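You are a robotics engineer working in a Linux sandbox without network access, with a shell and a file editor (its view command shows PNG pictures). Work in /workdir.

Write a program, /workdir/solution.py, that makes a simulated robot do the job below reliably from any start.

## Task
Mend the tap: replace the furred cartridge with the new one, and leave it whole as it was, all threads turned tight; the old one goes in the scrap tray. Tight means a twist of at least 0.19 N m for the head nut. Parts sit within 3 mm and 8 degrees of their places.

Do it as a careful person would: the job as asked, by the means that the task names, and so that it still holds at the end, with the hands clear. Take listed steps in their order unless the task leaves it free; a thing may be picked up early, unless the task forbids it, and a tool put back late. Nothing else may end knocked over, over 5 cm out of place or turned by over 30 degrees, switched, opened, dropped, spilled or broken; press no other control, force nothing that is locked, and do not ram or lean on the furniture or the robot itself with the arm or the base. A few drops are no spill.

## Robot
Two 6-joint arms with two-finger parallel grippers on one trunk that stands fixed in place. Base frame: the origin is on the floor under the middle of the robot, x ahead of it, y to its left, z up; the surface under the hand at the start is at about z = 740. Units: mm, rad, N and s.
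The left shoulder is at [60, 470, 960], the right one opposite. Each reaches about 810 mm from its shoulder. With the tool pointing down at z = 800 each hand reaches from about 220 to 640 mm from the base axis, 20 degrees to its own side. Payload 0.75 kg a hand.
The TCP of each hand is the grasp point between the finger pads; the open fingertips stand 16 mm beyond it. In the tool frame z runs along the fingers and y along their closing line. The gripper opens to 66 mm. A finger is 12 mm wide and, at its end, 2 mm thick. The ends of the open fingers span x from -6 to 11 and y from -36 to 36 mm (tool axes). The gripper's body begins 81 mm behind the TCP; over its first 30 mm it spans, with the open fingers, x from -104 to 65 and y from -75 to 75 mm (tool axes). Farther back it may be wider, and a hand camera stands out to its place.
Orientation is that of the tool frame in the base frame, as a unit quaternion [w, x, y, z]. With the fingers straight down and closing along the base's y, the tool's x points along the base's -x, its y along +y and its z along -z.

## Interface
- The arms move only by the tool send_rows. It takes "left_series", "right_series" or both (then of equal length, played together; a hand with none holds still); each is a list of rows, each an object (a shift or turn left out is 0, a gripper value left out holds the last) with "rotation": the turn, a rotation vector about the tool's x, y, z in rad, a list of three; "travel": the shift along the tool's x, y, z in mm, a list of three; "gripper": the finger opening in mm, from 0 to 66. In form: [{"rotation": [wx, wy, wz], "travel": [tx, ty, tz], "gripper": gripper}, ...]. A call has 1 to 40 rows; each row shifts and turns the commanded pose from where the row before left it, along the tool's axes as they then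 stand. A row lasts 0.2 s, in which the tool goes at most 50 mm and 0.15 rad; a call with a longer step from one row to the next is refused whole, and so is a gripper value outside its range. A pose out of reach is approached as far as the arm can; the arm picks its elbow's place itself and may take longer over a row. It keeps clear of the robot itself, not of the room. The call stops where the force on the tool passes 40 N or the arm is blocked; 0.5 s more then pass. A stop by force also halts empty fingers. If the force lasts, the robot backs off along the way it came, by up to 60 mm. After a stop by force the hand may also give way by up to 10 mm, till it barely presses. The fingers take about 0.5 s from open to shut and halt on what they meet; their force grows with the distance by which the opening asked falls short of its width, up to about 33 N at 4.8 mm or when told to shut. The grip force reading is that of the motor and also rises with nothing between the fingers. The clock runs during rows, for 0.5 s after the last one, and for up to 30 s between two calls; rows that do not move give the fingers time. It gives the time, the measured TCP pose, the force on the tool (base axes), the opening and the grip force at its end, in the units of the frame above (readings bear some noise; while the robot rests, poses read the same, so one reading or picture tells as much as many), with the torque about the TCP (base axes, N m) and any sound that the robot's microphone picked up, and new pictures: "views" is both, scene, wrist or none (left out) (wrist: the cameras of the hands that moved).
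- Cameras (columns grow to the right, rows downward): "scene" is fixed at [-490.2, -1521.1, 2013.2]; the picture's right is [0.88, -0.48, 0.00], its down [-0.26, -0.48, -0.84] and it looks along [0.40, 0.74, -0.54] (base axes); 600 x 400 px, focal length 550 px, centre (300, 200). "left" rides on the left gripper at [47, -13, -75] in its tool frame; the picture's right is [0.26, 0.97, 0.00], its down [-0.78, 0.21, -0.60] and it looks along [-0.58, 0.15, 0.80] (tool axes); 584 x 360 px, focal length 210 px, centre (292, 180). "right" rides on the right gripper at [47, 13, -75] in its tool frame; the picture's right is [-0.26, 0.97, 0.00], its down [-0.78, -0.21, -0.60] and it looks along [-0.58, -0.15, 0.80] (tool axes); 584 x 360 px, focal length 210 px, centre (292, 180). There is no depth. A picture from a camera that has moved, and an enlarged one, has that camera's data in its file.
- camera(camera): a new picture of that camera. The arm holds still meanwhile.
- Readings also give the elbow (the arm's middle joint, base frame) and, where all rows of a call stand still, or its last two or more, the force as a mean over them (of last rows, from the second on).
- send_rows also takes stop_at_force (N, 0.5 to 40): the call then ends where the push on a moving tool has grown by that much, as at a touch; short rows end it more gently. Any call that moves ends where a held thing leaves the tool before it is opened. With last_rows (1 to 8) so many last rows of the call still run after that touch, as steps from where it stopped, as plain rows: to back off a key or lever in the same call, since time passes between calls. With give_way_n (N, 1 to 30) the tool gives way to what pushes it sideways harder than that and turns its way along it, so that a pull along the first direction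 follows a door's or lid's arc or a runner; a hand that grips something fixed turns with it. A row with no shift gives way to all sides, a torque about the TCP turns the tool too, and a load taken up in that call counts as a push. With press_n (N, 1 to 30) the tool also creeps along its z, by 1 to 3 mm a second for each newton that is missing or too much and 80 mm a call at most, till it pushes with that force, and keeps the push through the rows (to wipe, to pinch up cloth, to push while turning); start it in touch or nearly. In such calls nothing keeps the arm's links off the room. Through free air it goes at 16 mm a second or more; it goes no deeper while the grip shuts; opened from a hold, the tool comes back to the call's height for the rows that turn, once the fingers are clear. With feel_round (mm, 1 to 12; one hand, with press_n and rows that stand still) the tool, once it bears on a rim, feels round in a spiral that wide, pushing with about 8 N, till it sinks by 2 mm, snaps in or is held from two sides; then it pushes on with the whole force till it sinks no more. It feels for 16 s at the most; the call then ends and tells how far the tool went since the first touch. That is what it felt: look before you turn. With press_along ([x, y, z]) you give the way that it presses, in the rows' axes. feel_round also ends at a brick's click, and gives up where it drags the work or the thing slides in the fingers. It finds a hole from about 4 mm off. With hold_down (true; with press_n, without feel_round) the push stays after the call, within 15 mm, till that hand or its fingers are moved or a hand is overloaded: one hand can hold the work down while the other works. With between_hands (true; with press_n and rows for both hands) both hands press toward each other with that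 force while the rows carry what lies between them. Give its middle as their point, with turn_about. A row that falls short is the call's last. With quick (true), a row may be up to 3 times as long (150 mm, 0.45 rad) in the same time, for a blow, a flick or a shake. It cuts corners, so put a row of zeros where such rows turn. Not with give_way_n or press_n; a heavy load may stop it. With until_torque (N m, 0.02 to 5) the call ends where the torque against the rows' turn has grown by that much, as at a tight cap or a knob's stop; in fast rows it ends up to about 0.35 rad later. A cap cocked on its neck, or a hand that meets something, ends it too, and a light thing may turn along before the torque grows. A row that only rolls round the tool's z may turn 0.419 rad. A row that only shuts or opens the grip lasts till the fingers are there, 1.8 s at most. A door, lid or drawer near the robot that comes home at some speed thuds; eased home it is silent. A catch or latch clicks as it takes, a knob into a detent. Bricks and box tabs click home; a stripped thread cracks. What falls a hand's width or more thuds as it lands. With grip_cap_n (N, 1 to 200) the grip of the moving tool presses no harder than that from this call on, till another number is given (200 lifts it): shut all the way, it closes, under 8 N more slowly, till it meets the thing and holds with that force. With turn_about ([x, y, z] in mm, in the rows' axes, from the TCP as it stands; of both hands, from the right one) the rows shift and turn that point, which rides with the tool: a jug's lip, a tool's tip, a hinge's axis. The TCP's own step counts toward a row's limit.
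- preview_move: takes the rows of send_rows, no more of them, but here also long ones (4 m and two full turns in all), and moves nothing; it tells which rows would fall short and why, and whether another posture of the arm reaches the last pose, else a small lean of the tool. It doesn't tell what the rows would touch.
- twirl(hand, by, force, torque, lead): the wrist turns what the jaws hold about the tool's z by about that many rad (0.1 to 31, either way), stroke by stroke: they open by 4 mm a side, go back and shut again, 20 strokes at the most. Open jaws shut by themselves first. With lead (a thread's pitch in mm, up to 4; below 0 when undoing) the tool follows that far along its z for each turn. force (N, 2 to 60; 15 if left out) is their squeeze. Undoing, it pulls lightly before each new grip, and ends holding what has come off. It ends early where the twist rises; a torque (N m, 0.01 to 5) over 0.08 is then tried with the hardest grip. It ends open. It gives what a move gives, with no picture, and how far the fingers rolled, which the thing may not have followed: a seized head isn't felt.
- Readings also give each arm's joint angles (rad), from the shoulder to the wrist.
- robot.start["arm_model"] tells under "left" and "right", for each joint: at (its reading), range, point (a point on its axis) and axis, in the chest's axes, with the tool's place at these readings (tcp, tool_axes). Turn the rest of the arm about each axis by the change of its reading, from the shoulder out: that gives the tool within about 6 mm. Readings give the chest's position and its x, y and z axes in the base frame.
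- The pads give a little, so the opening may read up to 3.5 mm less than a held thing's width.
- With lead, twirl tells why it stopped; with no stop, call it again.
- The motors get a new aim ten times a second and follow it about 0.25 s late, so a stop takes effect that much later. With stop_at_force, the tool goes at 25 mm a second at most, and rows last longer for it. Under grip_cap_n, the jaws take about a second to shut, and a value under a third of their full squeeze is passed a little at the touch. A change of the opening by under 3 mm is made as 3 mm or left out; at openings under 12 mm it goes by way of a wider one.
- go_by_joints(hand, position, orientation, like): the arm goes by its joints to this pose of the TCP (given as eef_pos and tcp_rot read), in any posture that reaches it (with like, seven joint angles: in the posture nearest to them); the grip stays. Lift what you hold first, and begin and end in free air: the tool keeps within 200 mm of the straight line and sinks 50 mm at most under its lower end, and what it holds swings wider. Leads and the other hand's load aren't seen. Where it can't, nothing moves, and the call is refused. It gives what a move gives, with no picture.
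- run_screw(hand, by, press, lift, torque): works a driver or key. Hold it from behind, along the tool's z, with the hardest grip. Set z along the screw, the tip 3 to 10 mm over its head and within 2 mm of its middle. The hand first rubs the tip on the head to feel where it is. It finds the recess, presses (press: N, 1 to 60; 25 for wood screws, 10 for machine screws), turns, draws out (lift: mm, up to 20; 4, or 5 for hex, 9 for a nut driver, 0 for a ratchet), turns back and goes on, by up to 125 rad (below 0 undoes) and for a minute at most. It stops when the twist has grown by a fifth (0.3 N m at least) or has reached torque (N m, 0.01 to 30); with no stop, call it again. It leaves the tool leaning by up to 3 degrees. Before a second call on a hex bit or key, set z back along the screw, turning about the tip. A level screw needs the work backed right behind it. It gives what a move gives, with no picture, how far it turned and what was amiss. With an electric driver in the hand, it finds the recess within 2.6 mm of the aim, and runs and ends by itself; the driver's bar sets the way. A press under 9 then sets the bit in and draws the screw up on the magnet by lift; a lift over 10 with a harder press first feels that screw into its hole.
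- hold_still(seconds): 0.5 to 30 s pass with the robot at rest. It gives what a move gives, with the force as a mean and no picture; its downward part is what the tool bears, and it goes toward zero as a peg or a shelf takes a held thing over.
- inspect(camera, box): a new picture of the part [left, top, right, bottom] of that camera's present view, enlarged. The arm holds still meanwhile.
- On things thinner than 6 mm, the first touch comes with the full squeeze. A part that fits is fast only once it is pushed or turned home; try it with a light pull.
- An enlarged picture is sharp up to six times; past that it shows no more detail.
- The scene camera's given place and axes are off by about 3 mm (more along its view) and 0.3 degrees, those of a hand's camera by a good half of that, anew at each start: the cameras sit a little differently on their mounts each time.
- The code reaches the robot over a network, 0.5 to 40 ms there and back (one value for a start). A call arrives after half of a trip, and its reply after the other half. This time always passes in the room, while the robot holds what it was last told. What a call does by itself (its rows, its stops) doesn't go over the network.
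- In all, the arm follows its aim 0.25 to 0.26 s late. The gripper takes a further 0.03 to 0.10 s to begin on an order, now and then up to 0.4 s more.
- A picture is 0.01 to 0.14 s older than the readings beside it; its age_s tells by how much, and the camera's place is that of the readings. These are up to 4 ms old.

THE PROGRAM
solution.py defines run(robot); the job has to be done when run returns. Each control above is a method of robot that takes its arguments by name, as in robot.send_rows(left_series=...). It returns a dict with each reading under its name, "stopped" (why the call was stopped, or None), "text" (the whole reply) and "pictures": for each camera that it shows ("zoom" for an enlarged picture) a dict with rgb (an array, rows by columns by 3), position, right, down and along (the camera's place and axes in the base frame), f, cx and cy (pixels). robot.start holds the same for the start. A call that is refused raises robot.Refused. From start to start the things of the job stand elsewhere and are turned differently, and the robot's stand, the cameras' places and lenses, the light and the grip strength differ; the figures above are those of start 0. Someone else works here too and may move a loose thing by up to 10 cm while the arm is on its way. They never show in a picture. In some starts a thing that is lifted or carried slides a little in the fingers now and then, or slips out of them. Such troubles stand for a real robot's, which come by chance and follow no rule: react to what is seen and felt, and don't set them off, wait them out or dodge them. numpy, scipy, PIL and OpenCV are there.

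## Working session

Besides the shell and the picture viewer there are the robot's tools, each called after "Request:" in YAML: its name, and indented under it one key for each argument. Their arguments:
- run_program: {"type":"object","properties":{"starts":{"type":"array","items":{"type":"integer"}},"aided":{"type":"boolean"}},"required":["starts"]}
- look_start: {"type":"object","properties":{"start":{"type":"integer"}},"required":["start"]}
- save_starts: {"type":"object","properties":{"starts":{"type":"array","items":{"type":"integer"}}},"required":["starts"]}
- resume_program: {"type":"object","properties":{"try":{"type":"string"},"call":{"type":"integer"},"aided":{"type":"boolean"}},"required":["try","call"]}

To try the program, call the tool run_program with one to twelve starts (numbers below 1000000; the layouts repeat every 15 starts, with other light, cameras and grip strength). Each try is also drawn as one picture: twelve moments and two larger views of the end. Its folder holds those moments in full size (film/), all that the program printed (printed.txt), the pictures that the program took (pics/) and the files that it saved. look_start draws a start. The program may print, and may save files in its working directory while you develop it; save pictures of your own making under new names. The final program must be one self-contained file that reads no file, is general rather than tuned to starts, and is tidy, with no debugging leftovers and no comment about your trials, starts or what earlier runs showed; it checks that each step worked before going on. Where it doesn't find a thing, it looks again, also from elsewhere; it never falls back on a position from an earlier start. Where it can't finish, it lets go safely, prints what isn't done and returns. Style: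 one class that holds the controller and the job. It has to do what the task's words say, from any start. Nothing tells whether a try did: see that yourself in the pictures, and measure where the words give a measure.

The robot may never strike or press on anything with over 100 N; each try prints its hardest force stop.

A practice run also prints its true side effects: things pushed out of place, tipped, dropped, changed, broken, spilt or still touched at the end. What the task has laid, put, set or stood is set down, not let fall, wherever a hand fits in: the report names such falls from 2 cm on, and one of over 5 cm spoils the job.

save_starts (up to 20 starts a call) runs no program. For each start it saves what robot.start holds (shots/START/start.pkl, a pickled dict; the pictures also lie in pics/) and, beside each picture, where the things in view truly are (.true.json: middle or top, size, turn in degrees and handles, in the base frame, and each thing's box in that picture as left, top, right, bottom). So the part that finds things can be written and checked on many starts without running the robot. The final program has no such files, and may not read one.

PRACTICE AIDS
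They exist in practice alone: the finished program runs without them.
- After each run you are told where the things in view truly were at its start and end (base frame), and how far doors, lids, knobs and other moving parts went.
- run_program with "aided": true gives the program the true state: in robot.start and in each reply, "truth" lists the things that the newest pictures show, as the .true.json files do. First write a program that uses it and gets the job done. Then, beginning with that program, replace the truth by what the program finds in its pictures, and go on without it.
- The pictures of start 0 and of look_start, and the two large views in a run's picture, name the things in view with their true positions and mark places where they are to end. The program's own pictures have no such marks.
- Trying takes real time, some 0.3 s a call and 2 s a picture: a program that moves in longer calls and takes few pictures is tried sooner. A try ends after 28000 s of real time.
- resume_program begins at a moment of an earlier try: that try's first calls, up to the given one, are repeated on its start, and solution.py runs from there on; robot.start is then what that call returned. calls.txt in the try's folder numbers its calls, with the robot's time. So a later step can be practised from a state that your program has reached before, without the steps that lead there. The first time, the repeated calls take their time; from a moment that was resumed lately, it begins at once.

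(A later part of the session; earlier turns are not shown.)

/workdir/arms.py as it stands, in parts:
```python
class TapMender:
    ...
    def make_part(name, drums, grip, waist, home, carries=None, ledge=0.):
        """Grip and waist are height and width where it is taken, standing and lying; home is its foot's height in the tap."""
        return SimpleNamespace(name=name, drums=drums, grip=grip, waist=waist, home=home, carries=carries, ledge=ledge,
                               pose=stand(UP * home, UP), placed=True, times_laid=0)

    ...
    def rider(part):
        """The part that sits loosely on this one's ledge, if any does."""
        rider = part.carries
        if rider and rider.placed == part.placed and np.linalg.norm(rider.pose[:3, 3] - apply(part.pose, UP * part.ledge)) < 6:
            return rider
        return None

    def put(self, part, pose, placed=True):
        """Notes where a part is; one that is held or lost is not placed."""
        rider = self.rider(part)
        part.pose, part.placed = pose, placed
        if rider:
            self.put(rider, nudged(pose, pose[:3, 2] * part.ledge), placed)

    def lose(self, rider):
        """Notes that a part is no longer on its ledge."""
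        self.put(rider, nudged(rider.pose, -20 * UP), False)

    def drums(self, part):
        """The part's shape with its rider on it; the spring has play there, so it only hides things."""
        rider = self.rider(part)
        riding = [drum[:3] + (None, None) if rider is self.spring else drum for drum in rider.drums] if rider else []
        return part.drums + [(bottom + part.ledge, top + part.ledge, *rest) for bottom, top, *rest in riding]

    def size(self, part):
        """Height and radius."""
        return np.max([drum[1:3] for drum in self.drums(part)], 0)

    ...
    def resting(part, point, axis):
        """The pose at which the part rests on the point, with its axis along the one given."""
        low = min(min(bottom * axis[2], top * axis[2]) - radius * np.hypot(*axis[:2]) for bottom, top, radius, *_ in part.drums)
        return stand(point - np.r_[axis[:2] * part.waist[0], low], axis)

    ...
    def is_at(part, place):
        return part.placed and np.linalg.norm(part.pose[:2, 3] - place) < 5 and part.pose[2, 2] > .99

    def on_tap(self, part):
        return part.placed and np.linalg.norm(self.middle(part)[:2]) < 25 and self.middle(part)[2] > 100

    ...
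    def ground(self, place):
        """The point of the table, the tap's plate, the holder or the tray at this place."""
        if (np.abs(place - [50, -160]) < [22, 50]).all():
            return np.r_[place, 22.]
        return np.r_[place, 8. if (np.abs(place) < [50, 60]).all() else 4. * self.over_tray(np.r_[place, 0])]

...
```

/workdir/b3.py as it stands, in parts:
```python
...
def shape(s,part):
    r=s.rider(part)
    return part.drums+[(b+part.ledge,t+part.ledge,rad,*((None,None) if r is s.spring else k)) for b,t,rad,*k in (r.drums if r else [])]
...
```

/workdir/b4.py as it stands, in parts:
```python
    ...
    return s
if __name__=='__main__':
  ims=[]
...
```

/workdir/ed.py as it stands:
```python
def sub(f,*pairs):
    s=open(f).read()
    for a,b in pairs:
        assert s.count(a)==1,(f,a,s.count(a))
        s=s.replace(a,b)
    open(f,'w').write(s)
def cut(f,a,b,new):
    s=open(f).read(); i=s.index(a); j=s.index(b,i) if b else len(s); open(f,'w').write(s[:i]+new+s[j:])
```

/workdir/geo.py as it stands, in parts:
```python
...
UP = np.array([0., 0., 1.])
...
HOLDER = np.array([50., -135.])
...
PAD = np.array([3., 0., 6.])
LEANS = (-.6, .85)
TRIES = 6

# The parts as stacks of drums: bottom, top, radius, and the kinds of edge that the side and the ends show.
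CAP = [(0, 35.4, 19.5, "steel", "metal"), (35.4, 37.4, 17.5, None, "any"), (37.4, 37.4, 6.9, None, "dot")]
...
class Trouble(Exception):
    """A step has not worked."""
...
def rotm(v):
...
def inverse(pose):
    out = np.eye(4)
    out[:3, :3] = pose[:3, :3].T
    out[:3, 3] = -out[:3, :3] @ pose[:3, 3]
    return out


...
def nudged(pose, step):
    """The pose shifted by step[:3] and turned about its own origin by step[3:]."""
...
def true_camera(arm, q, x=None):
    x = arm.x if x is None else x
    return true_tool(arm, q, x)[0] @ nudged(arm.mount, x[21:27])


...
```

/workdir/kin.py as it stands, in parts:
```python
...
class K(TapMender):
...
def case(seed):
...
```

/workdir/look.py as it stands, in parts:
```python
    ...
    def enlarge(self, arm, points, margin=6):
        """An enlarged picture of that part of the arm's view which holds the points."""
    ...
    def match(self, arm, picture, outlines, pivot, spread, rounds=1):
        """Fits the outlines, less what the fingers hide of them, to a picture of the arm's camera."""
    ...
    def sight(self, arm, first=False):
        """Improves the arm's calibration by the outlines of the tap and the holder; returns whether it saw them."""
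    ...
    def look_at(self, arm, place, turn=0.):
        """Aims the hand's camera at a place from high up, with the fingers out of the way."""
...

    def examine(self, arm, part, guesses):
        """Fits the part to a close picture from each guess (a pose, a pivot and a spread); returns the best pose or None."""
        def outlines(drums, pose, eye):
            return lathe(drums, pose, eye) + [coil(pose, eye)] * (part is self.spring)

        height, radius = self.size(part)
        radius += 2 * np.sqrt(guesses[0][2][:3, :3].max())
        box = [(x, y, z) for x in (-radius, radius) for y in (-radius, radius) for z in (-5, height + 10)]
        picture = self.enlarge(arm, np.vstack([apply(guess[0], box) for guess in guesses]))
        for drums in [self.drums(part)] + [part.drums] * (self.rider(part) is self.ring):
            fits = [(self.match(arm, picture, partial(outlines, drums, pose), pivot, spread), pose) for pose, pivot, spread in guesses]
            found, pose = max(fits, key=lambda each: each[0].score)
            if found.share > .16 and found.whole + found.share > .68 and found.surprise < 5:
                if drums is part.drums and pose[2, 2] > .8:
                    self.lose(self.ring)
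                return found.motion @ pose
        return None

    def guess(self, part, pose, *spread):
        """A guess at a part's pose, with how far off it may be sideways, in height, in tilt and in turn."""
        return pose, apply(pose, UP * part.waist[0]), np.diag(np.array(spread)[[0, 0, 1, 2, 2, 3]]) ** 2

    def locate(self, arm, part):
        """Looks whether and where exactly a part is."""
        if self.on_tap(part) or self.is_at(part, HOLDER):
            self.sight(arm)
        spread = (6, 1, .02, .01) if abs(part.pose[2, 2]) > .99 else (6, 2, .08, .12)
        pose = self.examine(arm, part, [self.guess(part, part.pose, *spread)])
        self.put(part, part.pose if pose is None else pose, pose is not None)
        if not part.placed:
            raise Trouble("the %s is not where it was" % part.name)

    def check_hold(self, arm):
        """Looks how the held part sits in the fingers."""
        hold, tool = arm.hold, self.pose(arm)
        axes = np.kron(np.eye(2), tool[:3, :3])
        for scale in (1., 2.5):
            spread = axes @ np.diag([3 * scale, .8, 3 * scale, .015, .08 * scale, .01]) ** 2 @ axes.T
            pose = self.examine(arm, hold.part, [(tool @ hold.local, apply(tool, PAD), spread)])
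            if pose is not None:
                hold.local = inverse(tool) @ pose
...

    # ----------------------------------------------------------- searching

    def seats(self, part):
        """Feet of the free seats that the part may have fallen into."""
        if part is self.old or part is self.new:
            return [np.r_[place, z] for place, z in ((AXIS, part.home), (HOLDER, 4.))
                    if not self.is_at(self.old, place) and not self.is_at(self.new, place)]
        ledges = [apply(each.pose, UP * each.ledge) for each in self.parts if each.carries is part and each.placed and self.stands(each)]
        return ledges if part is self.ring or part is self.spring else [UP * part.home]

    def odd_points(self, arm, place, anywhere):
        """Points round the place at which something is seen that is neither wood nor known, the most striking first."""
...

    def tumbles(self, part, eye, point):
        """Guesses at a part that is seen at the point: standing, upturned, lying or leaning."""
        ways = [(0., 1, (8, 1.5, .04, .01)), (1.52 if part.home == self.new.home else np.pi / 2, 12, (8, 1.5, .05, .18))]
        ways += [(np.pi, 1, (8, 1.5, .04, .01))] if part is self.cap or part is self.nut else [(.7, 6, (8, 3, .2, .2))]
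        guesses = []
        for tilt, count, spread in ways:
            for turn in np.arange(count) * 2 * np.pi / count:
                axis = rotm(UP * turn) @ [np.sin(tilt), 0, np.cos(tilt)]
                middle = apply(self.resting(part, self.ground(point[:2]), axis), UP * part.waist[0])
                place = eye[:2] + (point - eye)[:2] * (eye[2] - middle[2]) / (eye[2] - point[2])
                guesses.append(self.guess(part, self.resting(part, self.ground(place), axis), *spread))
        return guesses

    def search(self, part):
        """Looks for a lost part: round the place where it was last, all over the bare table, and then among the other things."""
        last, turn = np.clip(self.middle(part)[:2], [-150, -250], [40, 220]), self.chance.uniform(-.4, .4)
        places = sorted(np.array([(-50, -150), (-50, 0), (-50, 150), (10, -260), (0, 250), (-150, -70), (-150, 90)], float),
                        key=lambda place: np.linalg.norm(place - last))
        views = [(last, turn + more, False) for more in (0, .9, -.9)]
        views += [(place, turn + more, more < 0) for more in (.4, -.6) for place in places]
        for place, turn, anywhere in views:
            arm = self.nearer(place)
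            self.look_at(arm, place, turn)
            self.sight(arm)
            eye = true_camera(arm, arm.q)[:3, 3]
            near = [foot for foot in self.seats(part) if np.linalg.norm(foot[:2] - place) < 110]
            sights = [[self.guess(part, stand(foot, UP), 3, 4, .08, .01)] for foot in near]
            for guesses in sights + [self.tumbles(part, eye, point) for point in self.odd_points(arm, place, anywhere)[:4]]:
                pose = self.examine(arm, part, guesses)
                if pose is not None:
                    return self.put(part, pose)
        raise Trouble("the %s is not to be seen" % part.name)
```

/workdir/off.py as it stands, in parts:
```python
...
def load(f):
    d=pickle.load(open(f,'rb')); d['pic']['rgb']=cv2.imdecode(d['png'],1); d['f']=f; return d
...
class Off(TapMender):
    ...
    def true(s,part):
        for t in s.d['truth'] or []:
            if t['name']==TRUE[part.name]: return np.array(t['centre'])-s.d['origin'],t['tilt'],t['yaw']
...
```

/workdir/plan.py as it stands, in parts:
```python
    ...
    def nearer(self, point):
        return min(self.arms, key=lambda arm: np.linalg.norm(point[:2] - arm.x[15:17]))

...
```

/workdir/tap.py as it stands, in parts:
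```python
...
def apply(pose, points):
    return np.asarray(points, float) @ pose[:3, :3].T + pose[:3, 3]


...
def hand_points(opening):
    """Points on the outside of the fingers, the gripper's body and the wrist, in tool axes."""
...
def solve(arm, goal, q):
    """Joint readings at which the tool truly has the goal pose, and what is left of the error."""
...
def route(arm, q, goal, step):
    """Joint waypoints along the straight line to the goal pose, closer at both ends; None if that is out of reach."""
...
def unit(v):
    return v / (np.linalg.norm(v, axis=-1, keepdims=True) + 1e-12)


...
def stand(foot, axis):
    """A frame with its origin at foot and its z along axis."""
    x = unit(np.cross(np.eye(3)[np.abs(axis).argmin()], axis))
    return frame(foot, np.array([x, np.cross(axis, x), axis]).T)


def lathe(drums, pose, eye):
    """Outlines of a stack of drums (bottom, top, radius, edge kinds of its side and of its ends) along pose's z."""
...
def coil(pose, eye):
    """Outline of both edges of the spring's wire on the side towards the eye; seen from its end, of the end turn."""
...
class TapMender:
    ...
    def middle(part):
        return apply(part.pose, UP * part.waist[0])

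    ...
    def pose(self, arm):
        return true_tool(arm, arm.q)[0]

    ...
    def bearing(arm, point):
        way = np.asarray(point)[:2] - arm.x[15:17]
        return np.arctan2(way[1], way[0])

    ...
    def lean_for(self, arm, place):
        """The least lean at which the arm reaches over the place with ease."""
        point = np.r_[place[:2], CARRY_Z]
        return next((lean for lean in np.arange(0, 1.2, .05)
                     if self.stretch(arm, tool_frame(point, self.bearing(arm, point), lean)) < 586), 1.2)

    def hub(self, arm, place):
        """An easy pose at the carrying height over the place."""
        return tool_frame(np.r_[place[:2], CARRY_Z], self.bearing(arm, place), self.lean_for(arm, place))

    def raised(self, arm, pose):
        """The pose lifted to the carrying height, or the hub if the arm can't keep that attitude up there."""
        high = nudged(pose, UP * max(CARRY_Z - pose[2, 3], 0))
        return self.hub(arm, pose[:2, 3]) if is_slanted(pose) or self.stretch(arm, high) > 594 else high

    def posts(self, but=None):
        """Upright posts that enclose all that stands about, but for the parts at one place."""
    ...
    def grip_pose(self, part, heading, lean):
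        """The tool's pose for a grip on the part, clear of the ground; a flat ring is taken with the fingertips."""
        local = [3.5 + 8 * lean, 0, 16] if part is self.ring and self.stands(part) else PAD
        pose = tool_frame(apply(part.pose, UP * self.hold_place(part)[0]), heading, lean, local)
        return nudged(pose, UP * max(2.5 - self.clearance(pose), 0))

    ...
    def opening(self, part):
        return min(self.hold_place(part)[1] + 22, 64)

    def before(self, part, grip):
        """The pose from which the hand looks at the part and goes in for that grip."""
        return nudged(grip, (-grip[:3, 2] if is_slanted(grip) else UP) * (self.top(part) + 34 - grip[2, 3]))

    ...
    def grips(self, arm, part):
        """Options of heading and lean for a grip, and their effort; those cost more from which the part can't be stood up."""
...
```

```bash
cd /workdir && cat > _t.py <<'E'
from kin import *
def dbg(seed):
    class Stop(Exception): pass
    def easiest(s,options,effort):
        part=s.part; print(seed,part.name,s.middle(part),part.pose[:3,2]*10)
        for arm in s.arms:
            o,e=s.grips(arm,part); print(arm.name,'bearing %.2f'%s.bearing(arm,s.middle(part)),'leanfor',s.lean_for(arm,s.middle(part)))
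            for c,ch in o:
                g=s.grip_pose(part,*ch); poses=[s.before(part,g),g]
                q,err=solve(arm,s.hub(arm,poses[0][:2,3]),np.r_[arm.q[0],.5,1.,0.,1.2,0.]); why=f'hub err {err:.1f}'
                for k,goal in enumerate([s.raised(arm,poses[0])]+poses):
                    more=route(arm,q,goal,40.)
                    if more is None: why+=f' fail {k} '+str((solve(arm,goal,q)[0]*10).round()); break
                    q=more[-1]
                room=s.room(apply(g,hand_points(s.opening(part))),s.posts(s.middle(part))).min(0)
                print('  %.1f %.2f %.2f'%(c,*ch),'%.0f'%e(ch,300),why,'room %.0f'%room.min(),room.argmin()-len(room))
        print(arm.limits.round(2).tolist())
        raise Stop
    K.easiest=easiest
    try: case(seed)
    except Stop: pass
dbg(7); dbg(11)
E
OMP_NUM_THREADS=1 python3 _t.py | cut -c1-150
```

```text
7 cap [-87 21 20] [8 -6 0]
left bearing -1.00 leanfor 0.0
  12.0 -0.63 0.00 101 hub err 0.0 room -14 -53
  14.2 -0.63 0.30 79 hub err 0.0 room -10 -44
  15.4 -0.63 0.60 49 hub err 0.0 room -5 -2
  14.2 -0.63 -0.30 123 hub err 0.0 room -15 -41
  4.1 -0.63 -0.60 inf hub err 0.0 fail 1 [9 11 5 2 20 3] room -13 -53
  16.4 -0.63 0.85 151 hub err 0.0 room -14 -2
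  12.0 2.51 0.00 46 hub err 0.0 room -1 -53
  14.2 2.51 0.30 110 hub err 0.0 room -14 -53
  15.4 2.51 0.60 122 hub err 0.0 room -14 -53
  14.2 2.51 -0.30 104 hub err 0.0 room -21 -2
  15.4 2.51 -0.60 193 hub err 0.0 room -35 -2
  4.1 2.51 0.85 inf hub err 0.0 fail 1 [9 10 5 2 20 -28] room -19 -53
right bearing 1.15 leanfor 0.30000000000000004
  12.0 -0.63 0.40 inf hub err 0.0 fail 1 [13 11 5 -4 16 19] room -6 -48
  13.4 -0.63 0.30 inf hub err 0.0 fail 1 [12 11 2 -3 17 18] room -10 -44
  13.8 -0.63 0.60 inf hub err 0.0 fail 1 [13 10 5 -5 17 20] room -5 -2
  15.8 -0.63 -0.30 inf hub err 0.0 fail 1 [10 11 6 3 14 16] room -15 -41
  4.1 -0.63 -0.60 inf hub err 0.0 fail 1 [9 11 2 9 21 24] room -13 -53
  14.8 -0.63 0.85 inf hub err 0.0 fail 1 [14 11 2 -7 19 20] room -14 -2
  12.0 2.51 0.40 inf hub err 0.0 fail 1 [10 11 6 4 14 -16] room -14 -44
  13.4 2.51 0.30 inf hub err 0.0 fail 1 [11 11 5 3 14 -15] room -14 -53
  13.8 2.51 0.60 inf hub err 0.0 fail 1 [10 11 6 6 14 -17] room -14 -53
  15.8 2.51 -0.30 inf hub err 0.0 fail 1 [13 10 5 -3 16 -12] room -21 -2
  17.0 2.51 -0.60 inf hub err 0.0 fail 1 [14 10 5 -5 17 -11] room -35 -2
  4.1 2.51 0.85 inf hub err 0.0 fail 1 [8 11 6 8 15 -18] room -19 -53
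[[-2.93, -1.7, 0.15, -2.93, -1.71, -2.93], [2.93, 1.1, 2.99, 2.93, 2.08, 2.93]]
11 old cartridge [-135 -22 16] [-10 -0 0]
left bearing -1.24 leanfor 0.35000000000000003
  0.0 -3.14 0.55 inf hub err 0.0 fail 1 [11 10 5 5 17 -21] room -12 -49
  2.0 -3.14 0.30 inf hub err 0.0 fail 1 [12 11 2 3 18 -20] room -13 -48
  1.2 -3.14 0.60 inf hub err 0.0 fail 1 [11 10 5 5 17 -21] room -13 -49
  4.4 -3.14 -0.30 inf hub err 0.0 fail 1 [14 11 6 -3 14 -17] room -43 -2
  4.1 -3.14 -0.60 inf hub err 0.0 fail 1 [15 11 7 -6 13 -15] room -69 -2
  2.2 -3.14 0.85 inf hub err 0.0 fail 1 [10 10 5 6 18 -22] room -17 -53
  0.0 0.00 0.55 inf hub err 0.0 fail 1 [14 11 6 -6 13 15] room -29 -2
  2.0 0.00 0.30 inf hub err 0.0 fail 1 [13 11 5 -3 14 14] room -9 -2
  1.2 0.00 0.60 inf hub err 0.0 fail 1 [14 11 7 -6 13 16] room -32 -2
  4.4 0.00 -0.30 inf hub err 0.0 fail 1 [11 10 5 3 16 11] room -21 -53
  5.6 0.00 -0.60 inf hub err 0.0 fail 1 [10 11 2 5 19 11] room -20 -53
  4.1 0.00 0.85 inf hub err 0.0 fail 1 [15 11 7 -9 13 18] room -44 -2
right bearing 1.06 leanfor 0.0
  0.0 -3.14 0.00 73 hub err 0.0 room -22 -2
  2.2 -3.14 0.30 94 hub err 0.0 room -13 -48
  3.4 -3.14 0.60 114 hub err 0.0 room -13 -49
  2.2 -3.14 -0.30 150 hub err 0.0 room -43 -2
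  4.1 -3.14 -0.60 286 hub err 0.0 room -69 -2
  4.4 -3.14 0.85 151 hub err 0.0 room -17 -53
  0.0 0.00 0.00 24 hub err 0.0 room -0 -48
  2.2 0.00 0.30 23 hub err 0.0 room -9 -2
  3.4 0.00 0.60 89 hub err 0.0 room -32 -2
  2.2 0.00 -0.30 138 hub err 0.0 room -21 -53
  3.4 0.00 -0.60 125 hub err 0.0 room -20 -53
  4.1 0.00 0.85 225 hub err 0.0 room -44 -2
[[-2.93, -1.7, 0.15, -2.93, -1.71, -2.93], [2.93, 1.1, 2.99, 2.93, 2.08, 2.93]]
```

```bash
cd /workdir && for r in 029_start1 029_start2 029_start4 029_start9; do echo $r; grep -E "STAGED|find_|FOUND|====" runs/$r/log.txt | cut -c1-130 | head -40; done | head -120; ls runs/027_start1/shots | tr '\n' ' ' | cut -c1-1500
```

```text
029_start1
#0 ==== calibrate left t=0
#15 ==== find_tray  t=32
#18 ==== calibrate right t=37
#33 ==== take_off cap t=70
#46 !! STAGED drop cap from [-44. -85. 204.]
#49 ==== recover  t=89
#53 ==== search cap t=92
#59 !! find_cap ok step=[-6.3 -1.6  0. ] [ 0.1  0.1 -0. ] w=0.65 sh=0.82 su=0.8 at [-43.3 -84.   19. ] ax [ 0. -0. 10.]
#59 FOUND cap {'name': 'push cap', 'centre': [403.0, -124.0, 758.0], 'size': [39.0, 39.0, 37.0], 'yaw': -94.0, 'tilt': 0, 'foot_to
#59 ==== unscrew  t=94
#135 ==== take_off nut t=201
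#171 ==== take_off ring t=240
#259 ==== scrap  t=316
#298 ==== put_on new cartridge t=368
#310 !! STAGED drop new from [ 30. -85. 154.]
#313 ==== recover  t=393
#317 ==== search new cartridge t=396
#322 FOUND new cartridge {'name': 'new cartridge', 'centre': [477.0, -123.0, 785.0], 'size': [31.0, 31.0, 91.0], 'yaw': -86.0, 'ti
#322 ==== search ring t=399
#328 find_rin FAIL step=[-4.5 -0.5  0.5] [ -0.6 -15.3   3.6] w=0.29 sh=0.27 su=1.5
#334 find_rin FAIL step=[2.9 6.1 1.2] [-11.1   9.8  -4.8] w=0.30 sh=0.38 su=1.6
#335 find_rin FAIL step=[-23.8  16.1   1.1] [-7.5  0.  -3.9] w=0.20 sh=0.22 su=3.7
#341 !! find_rin ok step=[-0.4 -8.8  1. ] [14.8  7.1  9.9] w=0.28 sh=0.45 su=2.0 at [ 42.9 -95.9  14.8] ax [-3.  3.  9.]
#341 FOUND ring {'name': 'thrust ring', 'centre': [477.0, -124.0, 790.0], 'size': [31.0, 29.0, 9.0], 'yaw': -101.0, 'tilt': 0, 'fo
#341 ==== put_on new cartridge t=422
#361 ==== recover  t=446
#366 ==== put_on new cartridge t=453
#374 ==== recover  t=461
#379 ==== put_on new cartridge t=468
#386 ==== recover  t=474
#391 ==== put_on new cartridge t=481
#408 ==== recover  t=496
#413 ==== put_on new cartridge t=502
#423 ==== recover  t=511
#428 ==== withdraw left t=518
#428 ==== withdraw right t=518
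029_start2
#0 ==== calibrate left t=0
#15 ==== find_tray  t=33
#18 ==== calibrate right t=37
#33 ==== take_off cap t=69
#71 ==== unscrew  t=110
#140 ==== take_off nut t=215
#169 ==== take_off ring t=260
#210 ==== recover  t=297
#237 ==== search old cartridge t=336
#244 FOUND old cartridge {'name': 'furred cartridge', 'centre': [396.0, 10.0, 871.0], 'size': [31.0, 31.0, 91.0], 'yaw': -94.0, 't
#244 ==== scrap  t=347
#266 !! STAGED drop old from [-13.  88. 152.]
#269 ==== recover  t=373
#273 ==== search old cartridge t=376
#279 !! find_old ok step=[-7.3  0.8  0.1] [ 0.3  2.7 27.4] w=0.49 sh=0.39 su=3.0 at [-78.6  72.8  15.8] ax [-10.   0.   1.]
#279 FOUND old cartridge {'name': 'furred cartridge', 'centre': [312.0, 83.0, 756.0], 'size': [31.0, 31.0, 91.0], 'yaw': 92.0, 'ti
#279 ==== scrap  t=379
#312 ==== recover  t=430
#335 ==== scrap  t=484
#426 ==== recover  t=599
#431 ==== scrap  t=606
#460 ==== recover  t=631
#465 ==== scrap  t=639
#496 ==== recover  t=668
#501 ==== scrap  t=676
#532 ==== recover  t=705
#537 ==== withdraw left t=712
#539 ==== withdraw right t=718
029_start4
#0 ==== calibrate left t=0
#15 ==== find_tray  t=32
#18 ==== calibrate right t=37
#33 ==== take_off cap t=68
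#75 ==== unscrew  t=118
#157 ==== take_off nut t=236
#182 !! STAGED drop nut from [ -32. -101.  205.]
#185 ==== recover  t=267
#189 ==== search spring t=271
#194 find_spr FAIL step=[-2.4  7.1 -0.3] [ 0.2  0.1 12. ] w=0.37 sh=0.28 su=1.5
#199 find_spr FAIL step=[0.4 2.9 0.1] [ -1.  -14.2  10.5] w=0.38 sh=0.27 su=1.6
#200 find_spr FAIL step=[28.1 39.9  4.7] [ 10.6 -10.6   7.8] w=0.31 sh=0.19 su=6.5
#201 find_spr FAIL step=[-10.6   8.    0.1] [ 7.6 10.3 -2.7] w=0.39 sh=0.26 su=2.0
#202 find_spr FAIL step=[20.8 -1.7 -0.6] [ 8.4  3.3 -1.5] w=0.32 sh=0.28 su=2.7
#207 !! find_spr ok step=[-6.6 -2.6 -0.2] [-0.2  0.4 -5.5] w=0.40 sh=0.33 su=1.1 at [ -28.2 -109.5    8.5] ax [ 9.  4. -0.]
#207 FOUND spring {'name': 'return spring', 'centre': [363.0, -141.0, 786.0], 'size': [19.0, 18.0, 22.0], 'yaw': -31.0, 'tilt': 0,
#207 ==== search nut t=302
#213 !! find_nut ok step=[ -9.8 -13.4   2.3] [ 0.2  0.5 -0. ] w=0.61 sh=0.61 su=2.6 at [ -32.1 -101.2   19.8] ax [ 0. -0. 10.]
#213 FOUND nut {'name': 'head nut', 'centre': [365.0, -141.0, 761.0], 'size': [44.0, 42.0, 43.0], 'yaw': -35.0, 'tilt': 0, 'foot_t
#213 ==== take_off ring t=311
#245 !! STAGED drop rin from [ 18. -47. 211.]
#248 ==== recover  t=351
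#252 ==== search ring t=354
#259 !! find_rin ok step=[-5.  -2.6 -0.5] [-0.5 18.8  1.3] w=0.50 sh=0.76 su=1.8 at [  4.5 -89.9  13.2] ax [-4. -0.  9.]
#259 FOUND ring {'name': 'thrust ring', 'centre': [403.0, -130.0, 744.0], 'size': [31.0, 29.0, 9.0], 'yaw': 85.0, 'tilt': 180, 'fo
#259 ==== scrap  t=357
#294 ==== put_on new cartridge t=406
#339 ==== put_on ring t=454
#371 ==== recover  t=488
#376 ==== put_on ring t=495
#380 ==== recover  t=501
#385 ==== put_on ring t=509
#454 ==== put_on nut t=586
#464 ==== recover  t=606
#469 ==== search nut t=614
#476 !! find_nut ok step=[-8.9 -7.3  2.8] [0.2 1.  0. ] w=0.66 sh=0.57 su=2.4 at [  -8.1 -117.6   20.3] ax [ 0. -0. 10.]
#476 FOUND nut {'name': 'head nut', 'centre': [389.0, -157.0, 761.0], 'size': [44.0, 42.0, 43.0], 'yaw': -20.0, 'tilt': 0, 'foot_t
#476 ==== put_on nut t=619
#532 ==== tighten  t=680
#588 ==== put_on spring t=764
029_start9
#0 ==== calibrate left t=0
#15 ==== find_tray  t=34
#18 ==== calibrate right t=39
#33 ==== take_off cap t=71
#43 !! STAGED drop cap from [  0.  -1. 169.]
#47 ==== recover  t=89
#51 ==== search cap t=92
#57 FOUND cap {'name': 'push cap', 'centre': [396.0, 60.0, 905.0], 'size': [39.0, 39.0, 37.0], 'yaw': -92.0, 'tilt': 0, 'foot_top_
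#57 ==== take_off cap t=101
#84 ==== unscrew  t=142
#155 ==== take_off nut t=253
#189 ==== take_off ring t=301
0003_sight.pkl 0005_sight.pkl 0007_sight.pkl 0009_sight.pkl 0011_sight.pkl 0013_sight.pkl 0015_sight.pkl 0018_tray.pkl 0021_sight.pkl 0023_sight.pkl 0025_sight.pkl 0027_sight.pkl 0029_sight.pkl 0031_sight.pkl 0033_sight.pkl 0037_sight.pkl 0038_at_cap.pkl 0056_sight.pkl 0057_at_nut.pkl 0140_sight.pkl 0141_at_nut.pkl 0160_sight.pkl 0161_at_rin.pkl 0182_sight.pkl 0183_held_old.pkl 0192_sight.pkl 0193_at_old.pkl 0210_sight.pkl 0211_at_new.pkl 0223_survey.pkl 0224_cand_cap.pkl 0225_cand_nut.pkl 0226_cand_spr.pkl 0227_cand_rin.pkl 0228_cand_new.pkl 0231_survey.pkl 0234_survey.pkl 0235_cand_cap.pkl 0236_cand_nut.pkl 0237_cand_spr.pkl 0238_cand_rin.pkl 0239_cand_new.pkl 0242_survey.pkl 0243_cand_nut.pkl 0244_cand_spr.pkl 0245_cand_old.pkl 0246_cand_new.pkl 0249_survey.pkl 0250_cand_cap.pkl 0254_survey.pkl 0255_cand_old.pkl 0258_survey.pkl 0259_cand_old.pkl 0262_survey.pkl 
```

```bash
cd /workdir && python3 - <<'E'
from off import *
d=load(sorted(glob.glob('runs/029_start2/shots/*find_old*'))[0])
for t in d['truth']: print({k:v for k,v in t.items() if k!='box'})
E
ls runs/029_start*/shots | grep -E "find|pic" | tr '\n' ' '; for r in 1 2 4 7; do ls runs/027_start$r/shots | grep -c cand; done
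```

```text
{'name': 'new cartridge', 'centre': [446.0, -125.0, 789.0], 'size': [31.0, 31.0, 91.0], 'yaw': -90.0, 'tilt': 0, 'foot_top_z': [744.0, 835.0]}
{'name': 'head nut', 'centre': [328.0, -203.0, 761.0], 'size': [44.0, 42.0, 43.0], 'yaw': -21.0, 'tilt': 0, 'foot_top_z': [740.0, 783.0]}
{'name': 'push cap', 'centre': [329.0, -125.0, 758.0], 'size': [39.0, 39.0, 37.0], 'yaw': -93.0, 'tilt': 0, 'foot_top_z': [740.0, 777.0]}
{'name': 'furred cartridge', 'centre': [312.0, 83.0, 756.0], 'size': [31.0, 31.0, 91.0], 'yaw': 92.0, 'tilt': 84, 'foot_top_z': [730.0, 783.0]}
{'name': 'scrap', 'top': [355.0, 218.0, 744.0], 'size': [134.0, 104.0], 'yaw': -89.0}
{'name': 'scrap tray', 'centre': [355.0, 218.0, 755.0], 'size': [140.0, 110.0, 30.0], 'yaw': -89.0, 'tilt': 0, 'foot_top_z': [740.0, 770.0]}
{'name': 'blue tube', 'centre': [270.0, -410.0, 743.0], 'corners': [[199.0, -381.0, 742.0], [200.0, -446.0, 742.0], [371.0, -446.0, 748.0], [371.0, -374.0, 748.0]], 'top_z': 748.0}
{'name': 'blue connector', 'centre': [398.0, -374.0, 748.0], 'size': [17.0, 17.0, 58.0], 'yaw': -90.0, 'tilt': 90, 'foot_top_z': [740.0, 757.0]}
{'name': 'leaflet', 'centre': [624.0, 89.0, 873.0], 'size': [420.0, 193.0, 265.0], 'yaw': -86.0, 'tilt': 0, 'foot_top_z': [740.0, 1005.0]}
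{'name': 'blue connector', 'centre': [398.0, -446.0, 748.0], 'size': [17.0, 17.0, 58.0], 'yaw': -90.0, 'tilt': 90, 'foot_top_z': [740.0, 757.0]}
{'name': 'pink connector', 'centre': [398.0, -504.0, 748.0], 'size': [17.0, 17.0, 58.0], 'yaw': -90.0, 'tilt': 90, 'foot_top_z': [740.0, 757.0]}
0057_pic.pkl 0059_find_cap.pkl 0321_pic.pkl 0326_pic.pkl 0328_find_rin.pkl 0332_pic.pkl 0334_find_rin.pkl 0335_find_rin.pkl 0339_pic.pkl 0341_find_rin.pkl 0243_pic.pkl 0277_pic.pkl 0279_find_old.pkl 0193_pic.pkl 0194_find_spr.pkl 0198_pic.pkl 0199_find_spr.pkl 0200_find_spr.pkl 0201_find_spr.pkl 0202_find_spr.pkl 0206_pic.pkl 0207_find_spr.pkl 0211_pic.pkl 0213_find_nut.pkl 0256_pic.pkl 0259_find_rin.pkl 0474_pic.pkl 0476_find_nut.pkl 1381_pic.pkl 1385_pic.pkl 1386_find_spr.pkl 1390_pic.pkl 1391_find_spr.pkl 1395_pic.pkl 1399_pic.pkl 1400_find_spr.pkl 1404_pic.pkl 1405_find_spr.pkl 1409_pic.pkl 1411_find_spr.pkl 1412_find_spr.pkl 1413_find_spr.pkl 1418_pic.pkl 1419_find_spr.pkl 1420_find_spr.pkl 1421_find_spr.pkl 1422_find_spr.pkl 1426_pic.pkl 1427_find_spr.pkl 1428_find_spr.pkl 1429_find_spr.pkl 1430_find_spr.pkl 1434_pic.pkl 1435_find_spr.pkl 1436_find_spr.pkl 1437_find_spr.pkl 1442_pic.pkl 1443_find_spr.pkl 1444_find_spr.pkl 1445_find_spr.pkl 1446_find_spr.pkl 0056_pic.pkl 0242_pic.pkl 0244_find_rin.pkl 0270_pic.pkl 0415_pic.pkl 0416_find_rin.pkl 0430_pic.pkl 0431_find_rin.pkl 0445_pic.pkl 0446_find_rin.pkl 0460_pic.pkl 0461_find_rin.pkl 0475_pic.pkl 0476_find_rin.pkl 17
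11
14
12
```

```bash
cd /workdir && cp look.py job.py plan.py arms.py old/ 2>/dev/null; python3 - <<'E'
from ed import *
cut('look.py','    def examine(self','    # ----------------------------------------------------------- searching','''    def examine(self, arm, part, guesses):
        """Fits the part to a close picture from each guess; returns the best fit's rating and pose, and whether it lacks the ring."""
        def outlines(drums, pose, eye):
            return lathe(drums, pose, eye) + [coil(pose, eye)] * (part is self.spring)

        height, radius = self.size(part)
        radius += 2 * np.sqrt(guesses[0].spread[:3, :3].max())
        box = [(x, y, z) for x in (-radius, radius) for y in (-radius, radius) for z in (-5, height + 10)]
        picture, fits = self.enlarge(arm, np.vstack([apply(guess.pose, box) for guess in guesses])), []
        for bare in [False] + [True] * (self.rider(part) is self.ring):
            for guess in guesses:
                lines = partial(outlines, part.drums if bare else self.drums(part), guess.pose)
                found = self.match(arm, picture, lines, guess.pivot, guess.spread)
                rating = (found.whole + found.share) * (found.share > .16 and found.surprise < 5) - guess.doubt - .1 * bare
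                fits.append(SimpleNamespace(rating=rating, pose=found.motion @ guess.pose, bare=bare))
        return max(fits, key=lambda each: each.rating)

    @staticmethod
    def guess(part, pose, spread, doubt=0.):
        """A guess at a part's pose: how far off it may be sideways, in height, in tilt and in turn, and how unlikely it is."""
        return SimpleNamespace(pose=pose, pivot=apply(pose, UP * part.waist[0]), doubt=doubt,
                               spread=np.diag(np.array(spread)[[0, 0, 1, 2, 2, 3]]) ** 2)

    def accept(self, part, found):
        """Notes where a part was found, and whether its rider has left it."""
        upright = found.pose[2, 2] > .8
        if self.rider(part) and (found.bare and upright or part is self.nut and not upright):
            self.lose(part.carries)
        self.put(part, found.pose)

    def locate(self, arm, part):
        """Looks whether and where exactly a part is."""
        if self.on_tap(part) or self.is_at(part, HOLDER):
            self.sight(arm)
        flat = min(abs(part.pose[2, 2] - level) for level in (1, -1)) < .01
        spread = (6, 1, .02, .01) if flat else (6, 1, .05, .12) if abs(part.pose[2, 2]) < .15 else (6, 3, .12, .12)
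        found = self.examine(arm, part, [self.guess(part, part.pose, spread)])
        if found.rating < SEEN - .1 * (arm.hold is not None):
            self.put(part, part.pose, False)
            raise Trouble("the %s is not where it was" % part.name)
        self.accept(part, found)

    def check_hold(self, arm):
        """Looks how the held part sits in the fingers."""
        hold, tool = arm.hold, self.pose(arm)
        axes = np.kron(np.eye(2), tool[:3, :3])
        for scale in (1., 2.5):
            spread = axes @ np.diag([3 * scale, .8, 3 * scale, .015, .08 * scale, .01]) ** 2 @ axes.T
            guess = SimpleNamespace(pose=tool @ hold.local, pivot=apply(tool, PAD), spread=spread, doubt=0.)
            found = self.examine(arm, hold.part, [guess])
            if found.rating > SEEN:
                hold.local = inverse(tool) @ found.pose
                return
        raise Trouble("the %s is not seen in the fingers" % hold.part.name)

''')
cut('look.py','    def tumbles(self',None,'''    def tumbles(self, part, eye, point):
        """Guesses at a part that is seen at the point: standing, lying, leaning or upturned."""
        ways = [(0., 1, (8, 1.5, .02, .01), 0.), (1.52 if part.home == self.new.home else np.pi / 2, 12, (8, 1.5, .05, .18), .05),
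                (.7, 6, (8, 4, .25, .25), .25)] + [(np.pi, 1, (8, 1.5, .02, .01), .05)] * (part is self.cap or part is self.nut)
        guesses = []
        for tilt, count, spread, doubt in ways:
            for turn in np.arange(count) * 2 * np.pi / count:
                axis = rotm(UP * turn) @ [np.sin(tilt), 0, np.cos(tilt)]
                middle = apply(self.resting(part, self.ground(point[:2]), axis), UP * part.waist[0])
                place = eye[:2] + (point - eye)[:2] * (eye[2] - middle[2]) / (eye[2] - point[2])
                guesses.append(self.guess(part, self.resting(part, self.ground(place), axis), spread, doubt))
        return guesses

    def search(self, part):
        """Looks for a lost part: round the place where it was last, all over the bare table, and then among the other things."""
        last, aside = np.clip(self.middle(part)[:2], [-150, -250], [40, 220]), self.chance.uniform(-.4, .4)
        places = sorted(np.array([(-50, -150), (-50, 0), (-50, 150), (10, -260), (0, 250), (-150, -70), (-150, 90)], float),
                        key=lambda place: np.linalg.norm(place - last))
        views = [(last, more, False, PLAIN) for more in (0, .9)] + [(last, -.9, False, SEEN + .08)]
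        views += [(place, more, more < 0, SEEN + .08 * (more > 0)) for more in (.4, -.6) for place in places]
        part.sought, fits = True, []
        for place, turn, anywhere, enough in views:
            arm = self.nearer(place)
            self.look_at(arm, place, turn + aside)
            self.sight(arm)
            eye = true_camera(arm, arm.q)[:3, 3]
            sights = [[self.guess(part, stand(foot, UP), (1.5, 4, .02, .01)), self.guess(part, stand(foot + 10 * UP, UP), (4, 8, .15, .01), .25)]
                      for foot in self.seats(part) if np.linalg.norm(foot[:2] - place) < 110]
            sights += [self.tumbles(part, eye, point) for point in self.odd_points(arm, place, anywhere)[:4]]
            fits += [self.examine(arm, part, guesses) for guesses in sights]
            best = max(fits, key=lambda found: found.rating, default=None)
            if best and best.rating > enough:
                part.sought = False
                return self.accept(part, best)
        raise Trouble("the %s is not to be seen" % part.name)
''')
sub('geo.py',("TRIES = 6\n","TRIES = 6\nSEEN, PLAIN = .68, .9  # ratings of a fit at which a part counts as seen, and as seen beyond doubt\n"))
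sub('arms.py',("placed=True, times_laid=0)","placed=True, sought=False, times_laid=0)"))
E
./build.sh; cat > b5.py <<'E'
from off import *
from b4 import truths,setup
from multiprocessing import Pool
def axis_of(t,y):
    t,y=np.radians([t,y]); return np.array([np.sin(t)*np.sin(y),-np.sin(t)*np.cos(y),np.cos(t)])
def job(a):
    f,name=a; d=load(f); s=Off(d); p=s.part[name]; pic=d['pic']; cam=d['cam']; eye=cam[:3,3]
    for q in s.parts: q.pose=stand(np.array([500.+50*s.parts.index(q),0,0]),UP)
    T={q.name[:3]:s.true(q) for q in s.parts if s.true(q)}
    h,w=pic['rgb'].shape[:2]; ray=cam[:3,:3]@[(w/2-pic['cx'])/pic['f'],(h/2-pic['cy'])/pic['f'],1]; pt=eye+ray*(12-eye[2])/ray[2]
    near=min(T,key=lambda n:np.linalg.norm(np.cross(unit(T[n][0]-eye),unit(ray)))); c=T[near][0]; off=np.linalg.norm(np.cross(c-eye,unit(ray)))
    if off<35: pt=eye+(c-eye)*(12-eye[2])/(c-eye)[2]+np.r_[np.random.default_rng(1).normal(0,6,2),0]
    if name in('old','new') and 'rin' in T and name in T and np.linalg.norm(T['rin'][0]-T[name][0])<50: s.ring.pose=nudged(p.pose,UP*46)
    t=time.time(); r=s.examine(s.arm,p,s.tumbles(p,eye,pt)); hh=max(x[1] for x in p.drums); mid=apply(r.pose,UP*hh/2)
    e='' 
    if name in T and np.linalg.norm(mid-T[name][0])<30:
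        ax=axis_of(*T[name][1:]); co=ax@r.pose[:3,2]; e=f'err {mid-T[name][0]} ang {np.degrees(np.arccos(np.clip(abs(co) if name in("rin","spr") else co,-1,1))):.0f} tilt {T[name][1]} z {T[name][0][2]:.0f}'
    return f"{f[5:8]}_{f[14]} {f.split('/')[-1][:-4]:14s} {name} sees {near if off<35 else '---'} r={r.rating:.2f} b={int(r.bare)} az={r.pose[2,2]:.2f} t={time.time()-t:.0f} {e}"
if __name__=='__main__':
    fs=sorted(glob.glob('runs/027_start*/shots/*cand_*')+glob.glob('runs/029_start*/shots/*find_*'))
    jobs=[(f,f[-7:-4]) for f in fs]
    out=Pool(2).map(job,jobs,1); open('/tmp/b5.txt','w').write('\n'.join(out))
E
time OMP_NUM_THREADS=1 python3 b5.py; sort -k3,3 -k6,6 /tmp/b5.txt | cut -c1-112 | sed 's/cand_...//; s/find_...//; s/  */ /g'
```

```text
027_2 0235_ cap sees cap r=0.95 b=0 az=0.01 t=1 err [ 3.6 18.1 1.8] ang 90 tilt 0 z 18
027_7 0218_ cap sees cap r=1.15 b=0 az=1.00 t=2 err [-0.3 0.1 1.2] ang 0 tilt 0 z 18
027_1 0250_ cap sees cap r=1.19 b=0 az=-1.00 t=2 err [-1. -1.1 -0. ] ang 180 tilt 0 z 18
027_7 0227_ cap sees cap r=1.20 b=0 az=1.00 t=2 err [-0.1 1. 0.8] ang 0 tilt 0 z 18
027_2 0224_ cap sees cap r=1.26 b=0 az=1.00 t=2 err [-0.1 0.4 1.2] ang 0 tilt 0 z 18
027_2 0216_ cap sees cap r=1.29 b=0 az=1.00 t=2 err [-0.2 -0.4 1. ] ang 0 tilt 0 z 18
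029_1 0059_ cap sees cap r=1.47 b=0 az=1.00 t=2 err [-0.3 -0. 0.7] ang 0 tilt 0 z 18
027_1 0235_ cap sees cap r=1.48 b=0 az=1.00 t=2 err [-0.5 1.1 0.6] ang 0 tilt 0 z 18
027_1 0224_ cap sees cap r=1.50 b=0 az=1.00 t=4 err [-0. 0.5 0.6] ang 0 tilt 0 z 18
027_7 0238_ cap sees cap r=1.59 b=0 az=1.00 t=2 err [-0. -1. 1.4] ang 0 tilt 0 z 18
027_4 0223_ new sees new r=0.36 b=0 az=0.04 t=4 err [ 2.6 1.9 -1.6] ang 168 tilt 84 z 17
027_4 0229_ new sees new r=0.49 b=0 az=0.01 t=3 err [ 0.6 1.2 -2.5] ang 169 tilt 84 z 17
027_1 0246_ new sees new r=0.53 b=0 az=0.14 t=3 err [ 1.4 0.2 -2.3] ang 87 tilt 84 z 17
027_1 0228_ new sees new r=0.59 b=0 az=0.09 t=4 err [ 0.9 10.4 -1.2] ang 88 tilt 84 z 17
027_1 0239_ new sees new r=0.69 b=0 az=0.07 t=2 err [ 1.9 10.3 -0.3] ang 91 tilt 84 z 17
027_4 0213_ new sees new r=0.80 b=0 az=0.05 t=2 err [-0.2 3.1 -2.1] ang 169 tilt 84 z 17
027_7 0220_ new sees new r=1.25 b=0 az=1.00 t=3 err [ 0.1 0.2 -0.2] ang 0 tilt 0 z 45
027_7 0234_ new sees new r=1.30 b=0 az=1.00 t=3 err [ 0.2 0.4 -1. ] ang 0 tilt 0 z 45
027_7 0229_ new sees new r=1.31 b=0 az=1.00 t=3 err [ 0.2 0.7 -1. ] ang 0 tilt 0 z 45
027_1 0225_ nut sees nut r=0.98 b=0 az=-1.00 t=3 err [-2. -2.8 -0.1] ang 179 tilt 0 z 21
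027_1 0236_ nut sees nut r=1.03 b=0 az=-1.00 t=3 err [-2.4 0.3 -0.3] ang 179 tilt 0 z 21
027_1 0243_ nut sees nut r=1.12 b=0 az=-1.00 t=3 err [-1.3 0.4 -2.1] ang 179 tilt 0 z 21
027_4 0210_ nut sees nut r=1.25 b=0 az=-1.00 t=3 err [-3.3 -3.5 -1.9] ang 179 tilt 0 z 21
029_4 0213_ nut sees spr r=1.28 b=0 az=-1.00 t=3 err [-2.2 -0.9 -1.9] ang 179 tilt 0 z 21
027_4 0220_ nut sees nut r=1.32 b=0 az=-1.00 t=3 err [-3.2 -0.5 -1.4] ang 179 tilt 0 z 21
027_4 0227_ nut sees nut r=1.32 b=0 az=-1.00 t=3 err [-1.2 -0.5 -2. ] ang 180 tilt 0 z 21
029_4 0476_ nut sees nut r=1.35 b=0 az=-1.00 t=3 err [-1.9 -1.3 -1.7] ang 179 tilt 0 z 21
027_1 0259_ old sees old r=0.64 b=0 az=0.84 t=3 err [0.8 2.3 1.2] ang 31 tilt 33 z 44
027_1 0245_ old sees old r=0.73 b=0 az=0.88 t=4 err [ 1.2 0.8 -1.7] ang 27 tilt 33 z 44
027_1 0255_ old sees old r=0.73 b=0 az=0.86 t=3 err [ 0.7 0.9 -0.4] ang 15 tilt 33 z 44
029_2 0279_ old sees old r=0.83 b=0 az=0.10 t=3 err [0.9 0.2 0.9] ang 168 tilt 84 z 16
027_2 0242_ old sees old r=0.98 b=0 az=1.00 t=4 err [1.1 0.6 0.4] ang 0 tilt 0 z 45
027_7 0233_ old sees old r=1.03 b=0 az=1.00 t=2 err [-0.1 0.9 0.3] ang 1 tilt 0 z 45
027_7 0244_ old sees old r=1.14 b=0 az=1.00 t=3 err [ 0.1 0.6 -0.3] ang 0 tilt 0 z 45
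027_2 0247_ old sees old r=1.15 b=0 az=1.00 t=4 err [-0.1 1.3 1.1] ang 1 tilt 0 z 45
027_2 0230_ old sees old r=1.16 b=0 az=1.00 t=4 err [0.5 0.4 0.5] ang 0 tilt 0 z 45
027_4 0238_ old sees old r=1.23 b=0 az=1.00 t=3 err [ 0.2 -0.7 0.4] ang 0 tilt 0 z 45
027_7 0248_ old sees old r=1.26 b=0 az=1.00 t=3 err [0.5 0.8 0.4] ang 1 tilt 0 z 45
027_4 0242_ old sees old r=1.33 b=0 az=1.00 t=3 err [ 0.5 -0.8 0. ] ang 1 tilt 0 z 45
029_1 0335_ rin sees --- r=0.30 b=0 az=0.00 t=2 
029_1 0328_ rin sees rin r=0.50 b=0 az=1.00 t=2 
029_1 0334_ rin sees new r=0.50 b=0 az=0.94 t=2 
029_1 0341_ rin sees new r=0.53 b=0 az=0.02 t=1 
029_4 0259_ rin sees rin r=1.09 b=0 az=1.00 t=2 err [-0.8 -0. 2.3] ang 1 tilt 180 z 4
027_7 0228_ rin sees rin r=1.26 b=0 az=1.00 t=1 err [-0.6 1.4 1.1] ang 1 tilt 0 z 5
027_2 0225_ rin sees rin r=1.27 b=0 az=1.00 t=2 err [0.1 0.9 0.7] ang 1 tilt 0 z 5
027_4 0222_ rin sees rin r=1.33 b=0 az=1.00 t=2 err [-0.8 -0.2 0.8] ang 1 tilt 0 z 5
027_7 0219_ rin sees rin r=1.33 b=0 az=1.00 t=2 err [-0.3 0.1 0.7] ang 1 tilt 0 z 5
027_2 0217_ rin sees rin r=1.34 b=0 az=1.00 t=2 err [ 0.2 -0.1 0.4] ang 1 tilt 0 z 5
027_4 0212_ rin sees rin r=1.35 b=0 az=1.00 t=2 err [-1.1 -1.6 0.4] ang 1 tilt 0 z 5
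027_2 0236_ rin sees rin r=1.36 b=0 az=1.00 t=2 err [-0.5 -1.1 -0.4] ang 1 tilt 0 z 5
027_1 0227_ rin sees rin r=1.37 b=0 az=1.00 t=2 err [-0.6 0.4 1.7] ang 1 tilt 180 z 4
027_7 0239_ rin sees rin r=1.37 b=0 az=1.00 t=2 err [ 0.1 -0.9 0.4] ang 1 tilt 0 z 5
027_1 0238_ rin sees rin r=1.40 b=0 az=1.00 t=2 err [-1.5 1.3 3. ] ang 1 tilt 180 z 4
027_4 0233_ rin sees rin r=1.40 b=0 az=1.00 t=2 err [-1.3 -1.6 -0.1] ang 1 tilt 0 z 5
029_9 0461_ rin sees rin r=1.42 b=0 az=1.00 t=2 err [-0.7 0.2 -0.1] ang 1 tilt 0 z 5
029_9 0244_ rin sees rin r=1.44 b=0 az=1.00 t=2 err [-1.1 -0.6 1.8] ang 1 tilt 180 z 4
029_9 0431_ rin sees rin r=1.46 b=0 az=1.00 t=2 err [-0.6 0.1 -0.1] ang 1 tilt 0 z 5
029_9 0446_ rin sees rin r=1.46 b=0 az=1.00 t=2 err [-0.7 0.1 -0.3] ang 1 tilt 0 z 5
029_9 0476_ rin sees rin r=1.47 b=0 az=1.00 t=2 err [-0.7 0.2 -0.1] ang 1 tilt 0 z 5
029_9 0416_ rin sees rin r=1.51 b=0 az=1.00 t=2 err [-0.5 0.4 -0.4] ang 1 tilt 0 z 5
029_4 0200_ spr sees --- r=0.00 b=0 az=1.00 t=2 
029_4 1386_ spr sees --- r=0.00 b=0 az=1.00 t=3 
029_4 1391_ spr sees --- r=0.00 b=0 az=1.00 t=2 
029_4 1400_ spr sees --- r=0.00 b=0 az=1.00 t=2 
029_4 1405_ spr sees --- r=0.00 b=0 az=1.00 t=3 
029_4 1411_ spr sees --- r=0.00 b=0 az=1.00 t=2 
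029_4 1412_ spr sees --- r=0.00 b=0 az=1.00 t=3 
029_4 1413_ spr sees --- r=0.00 b=0 az=1.00 t=2 
029_4 1419_ spr sees --- r=0.00 b=0 az=1.00 t=3 
029_4 1420_ spr sees --- r=0.00 b=0 az=1.00 t=3 
029_4 1421_ spr sees --- r=0.00 b=0 az=1.00 t=2 
029_4 1427_ spr sees --- r=0.00 b=0 az=1.00 t=3 
029_4 1428_ spr sees --- r=0.00 b=0 az=1.00 t=3 
029_4 1430_ spr sees --- r=0.00 b=0 az=1.00 t=3 
029_4 1435_ spr sees --- r=0.00 b=0 az=1.00 t=3 
029_4 1436_ spr sees --- r=0.00 b=0 az=1.00 t=4 
029_4 1437_ spr sees --- r=0.00 b=0 az=1.00 t=3 
029_4 1443_ spr sees --- r=0.00 b=0 az=1.00 t=3 
029_4 1444_ spr sees --- r=0.00 b=0 az=1.00 t=3 
029_4 1445_ spr sees --- r=0.00 b=0 az=1.00 t=2 
029_4 0201_ spr sees --- r=0.16 b=0 az=0.96 t=2 
029_4 1429_ spr sees --- r=0.25 b=0 az=0.83 t=3 
029_4 0202_ spr sees --- r=0.37 b=0 az=0.63 t=2 
029_4 1422_ spr sees --- r=0.54 b=0 az=0.00 t=3 
027_1 0226_ spr sees spr r=0.63 b=0 az=1.00 t=3 
029_4 0207_ spr sees spr r=0.67 b=0 az=1.00 t=2 
029_4 0194_ spr sees nut r=0.72 b=0 az=1.00 t=2 
029_4 0199_ spr sees nut r=0.72 b=0 az=1.00 t=3 
027_2 0241_ spr sees spr r=0.86 b=0 az=-0.01 t=3 err [ 0.4 0.7 -0.3] ang 14 tilt 90 z 9
027_4 0221_ spr sees spr r=0.86 b=0 az=0.02 t=1 err [ 0.7 3.3 -0.5] ang 6 tilt 90 z 9
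027_4 0211_ spr sees spr r=0.94 b=0 az=-0.06 t=3 err [-1.3 1.4 -0.3] ang 4 tilt 90 z 9
027_4 0228_ spr sees spr r=0.97 b=0 az=-0.01 t=2 err [ 3.7 -0.1 -0.6] ang 1 tilt 90 z 9
027_2 0246_ spr sees spr r=1.00 b=0 az=-0.04 t=2 err [-0.4 0.3 -0.5] ang 9 tilt 90 z 9
027_1 0244_ spr sees spr r=1.02 b=0 az=0.53 t=2 
027_1 0237_ spr sees spr r=1.04 b=0 az=-0.05 t=2 
029_4 1446_ spr sees spr r=1.17 b=0 az=0.05 t=4 err [-1.3 -0.1 -1.1] ang 3 tilt 90 z 9
real	2m4.948s
user	4m0.118s
sys	0m5.815s
```

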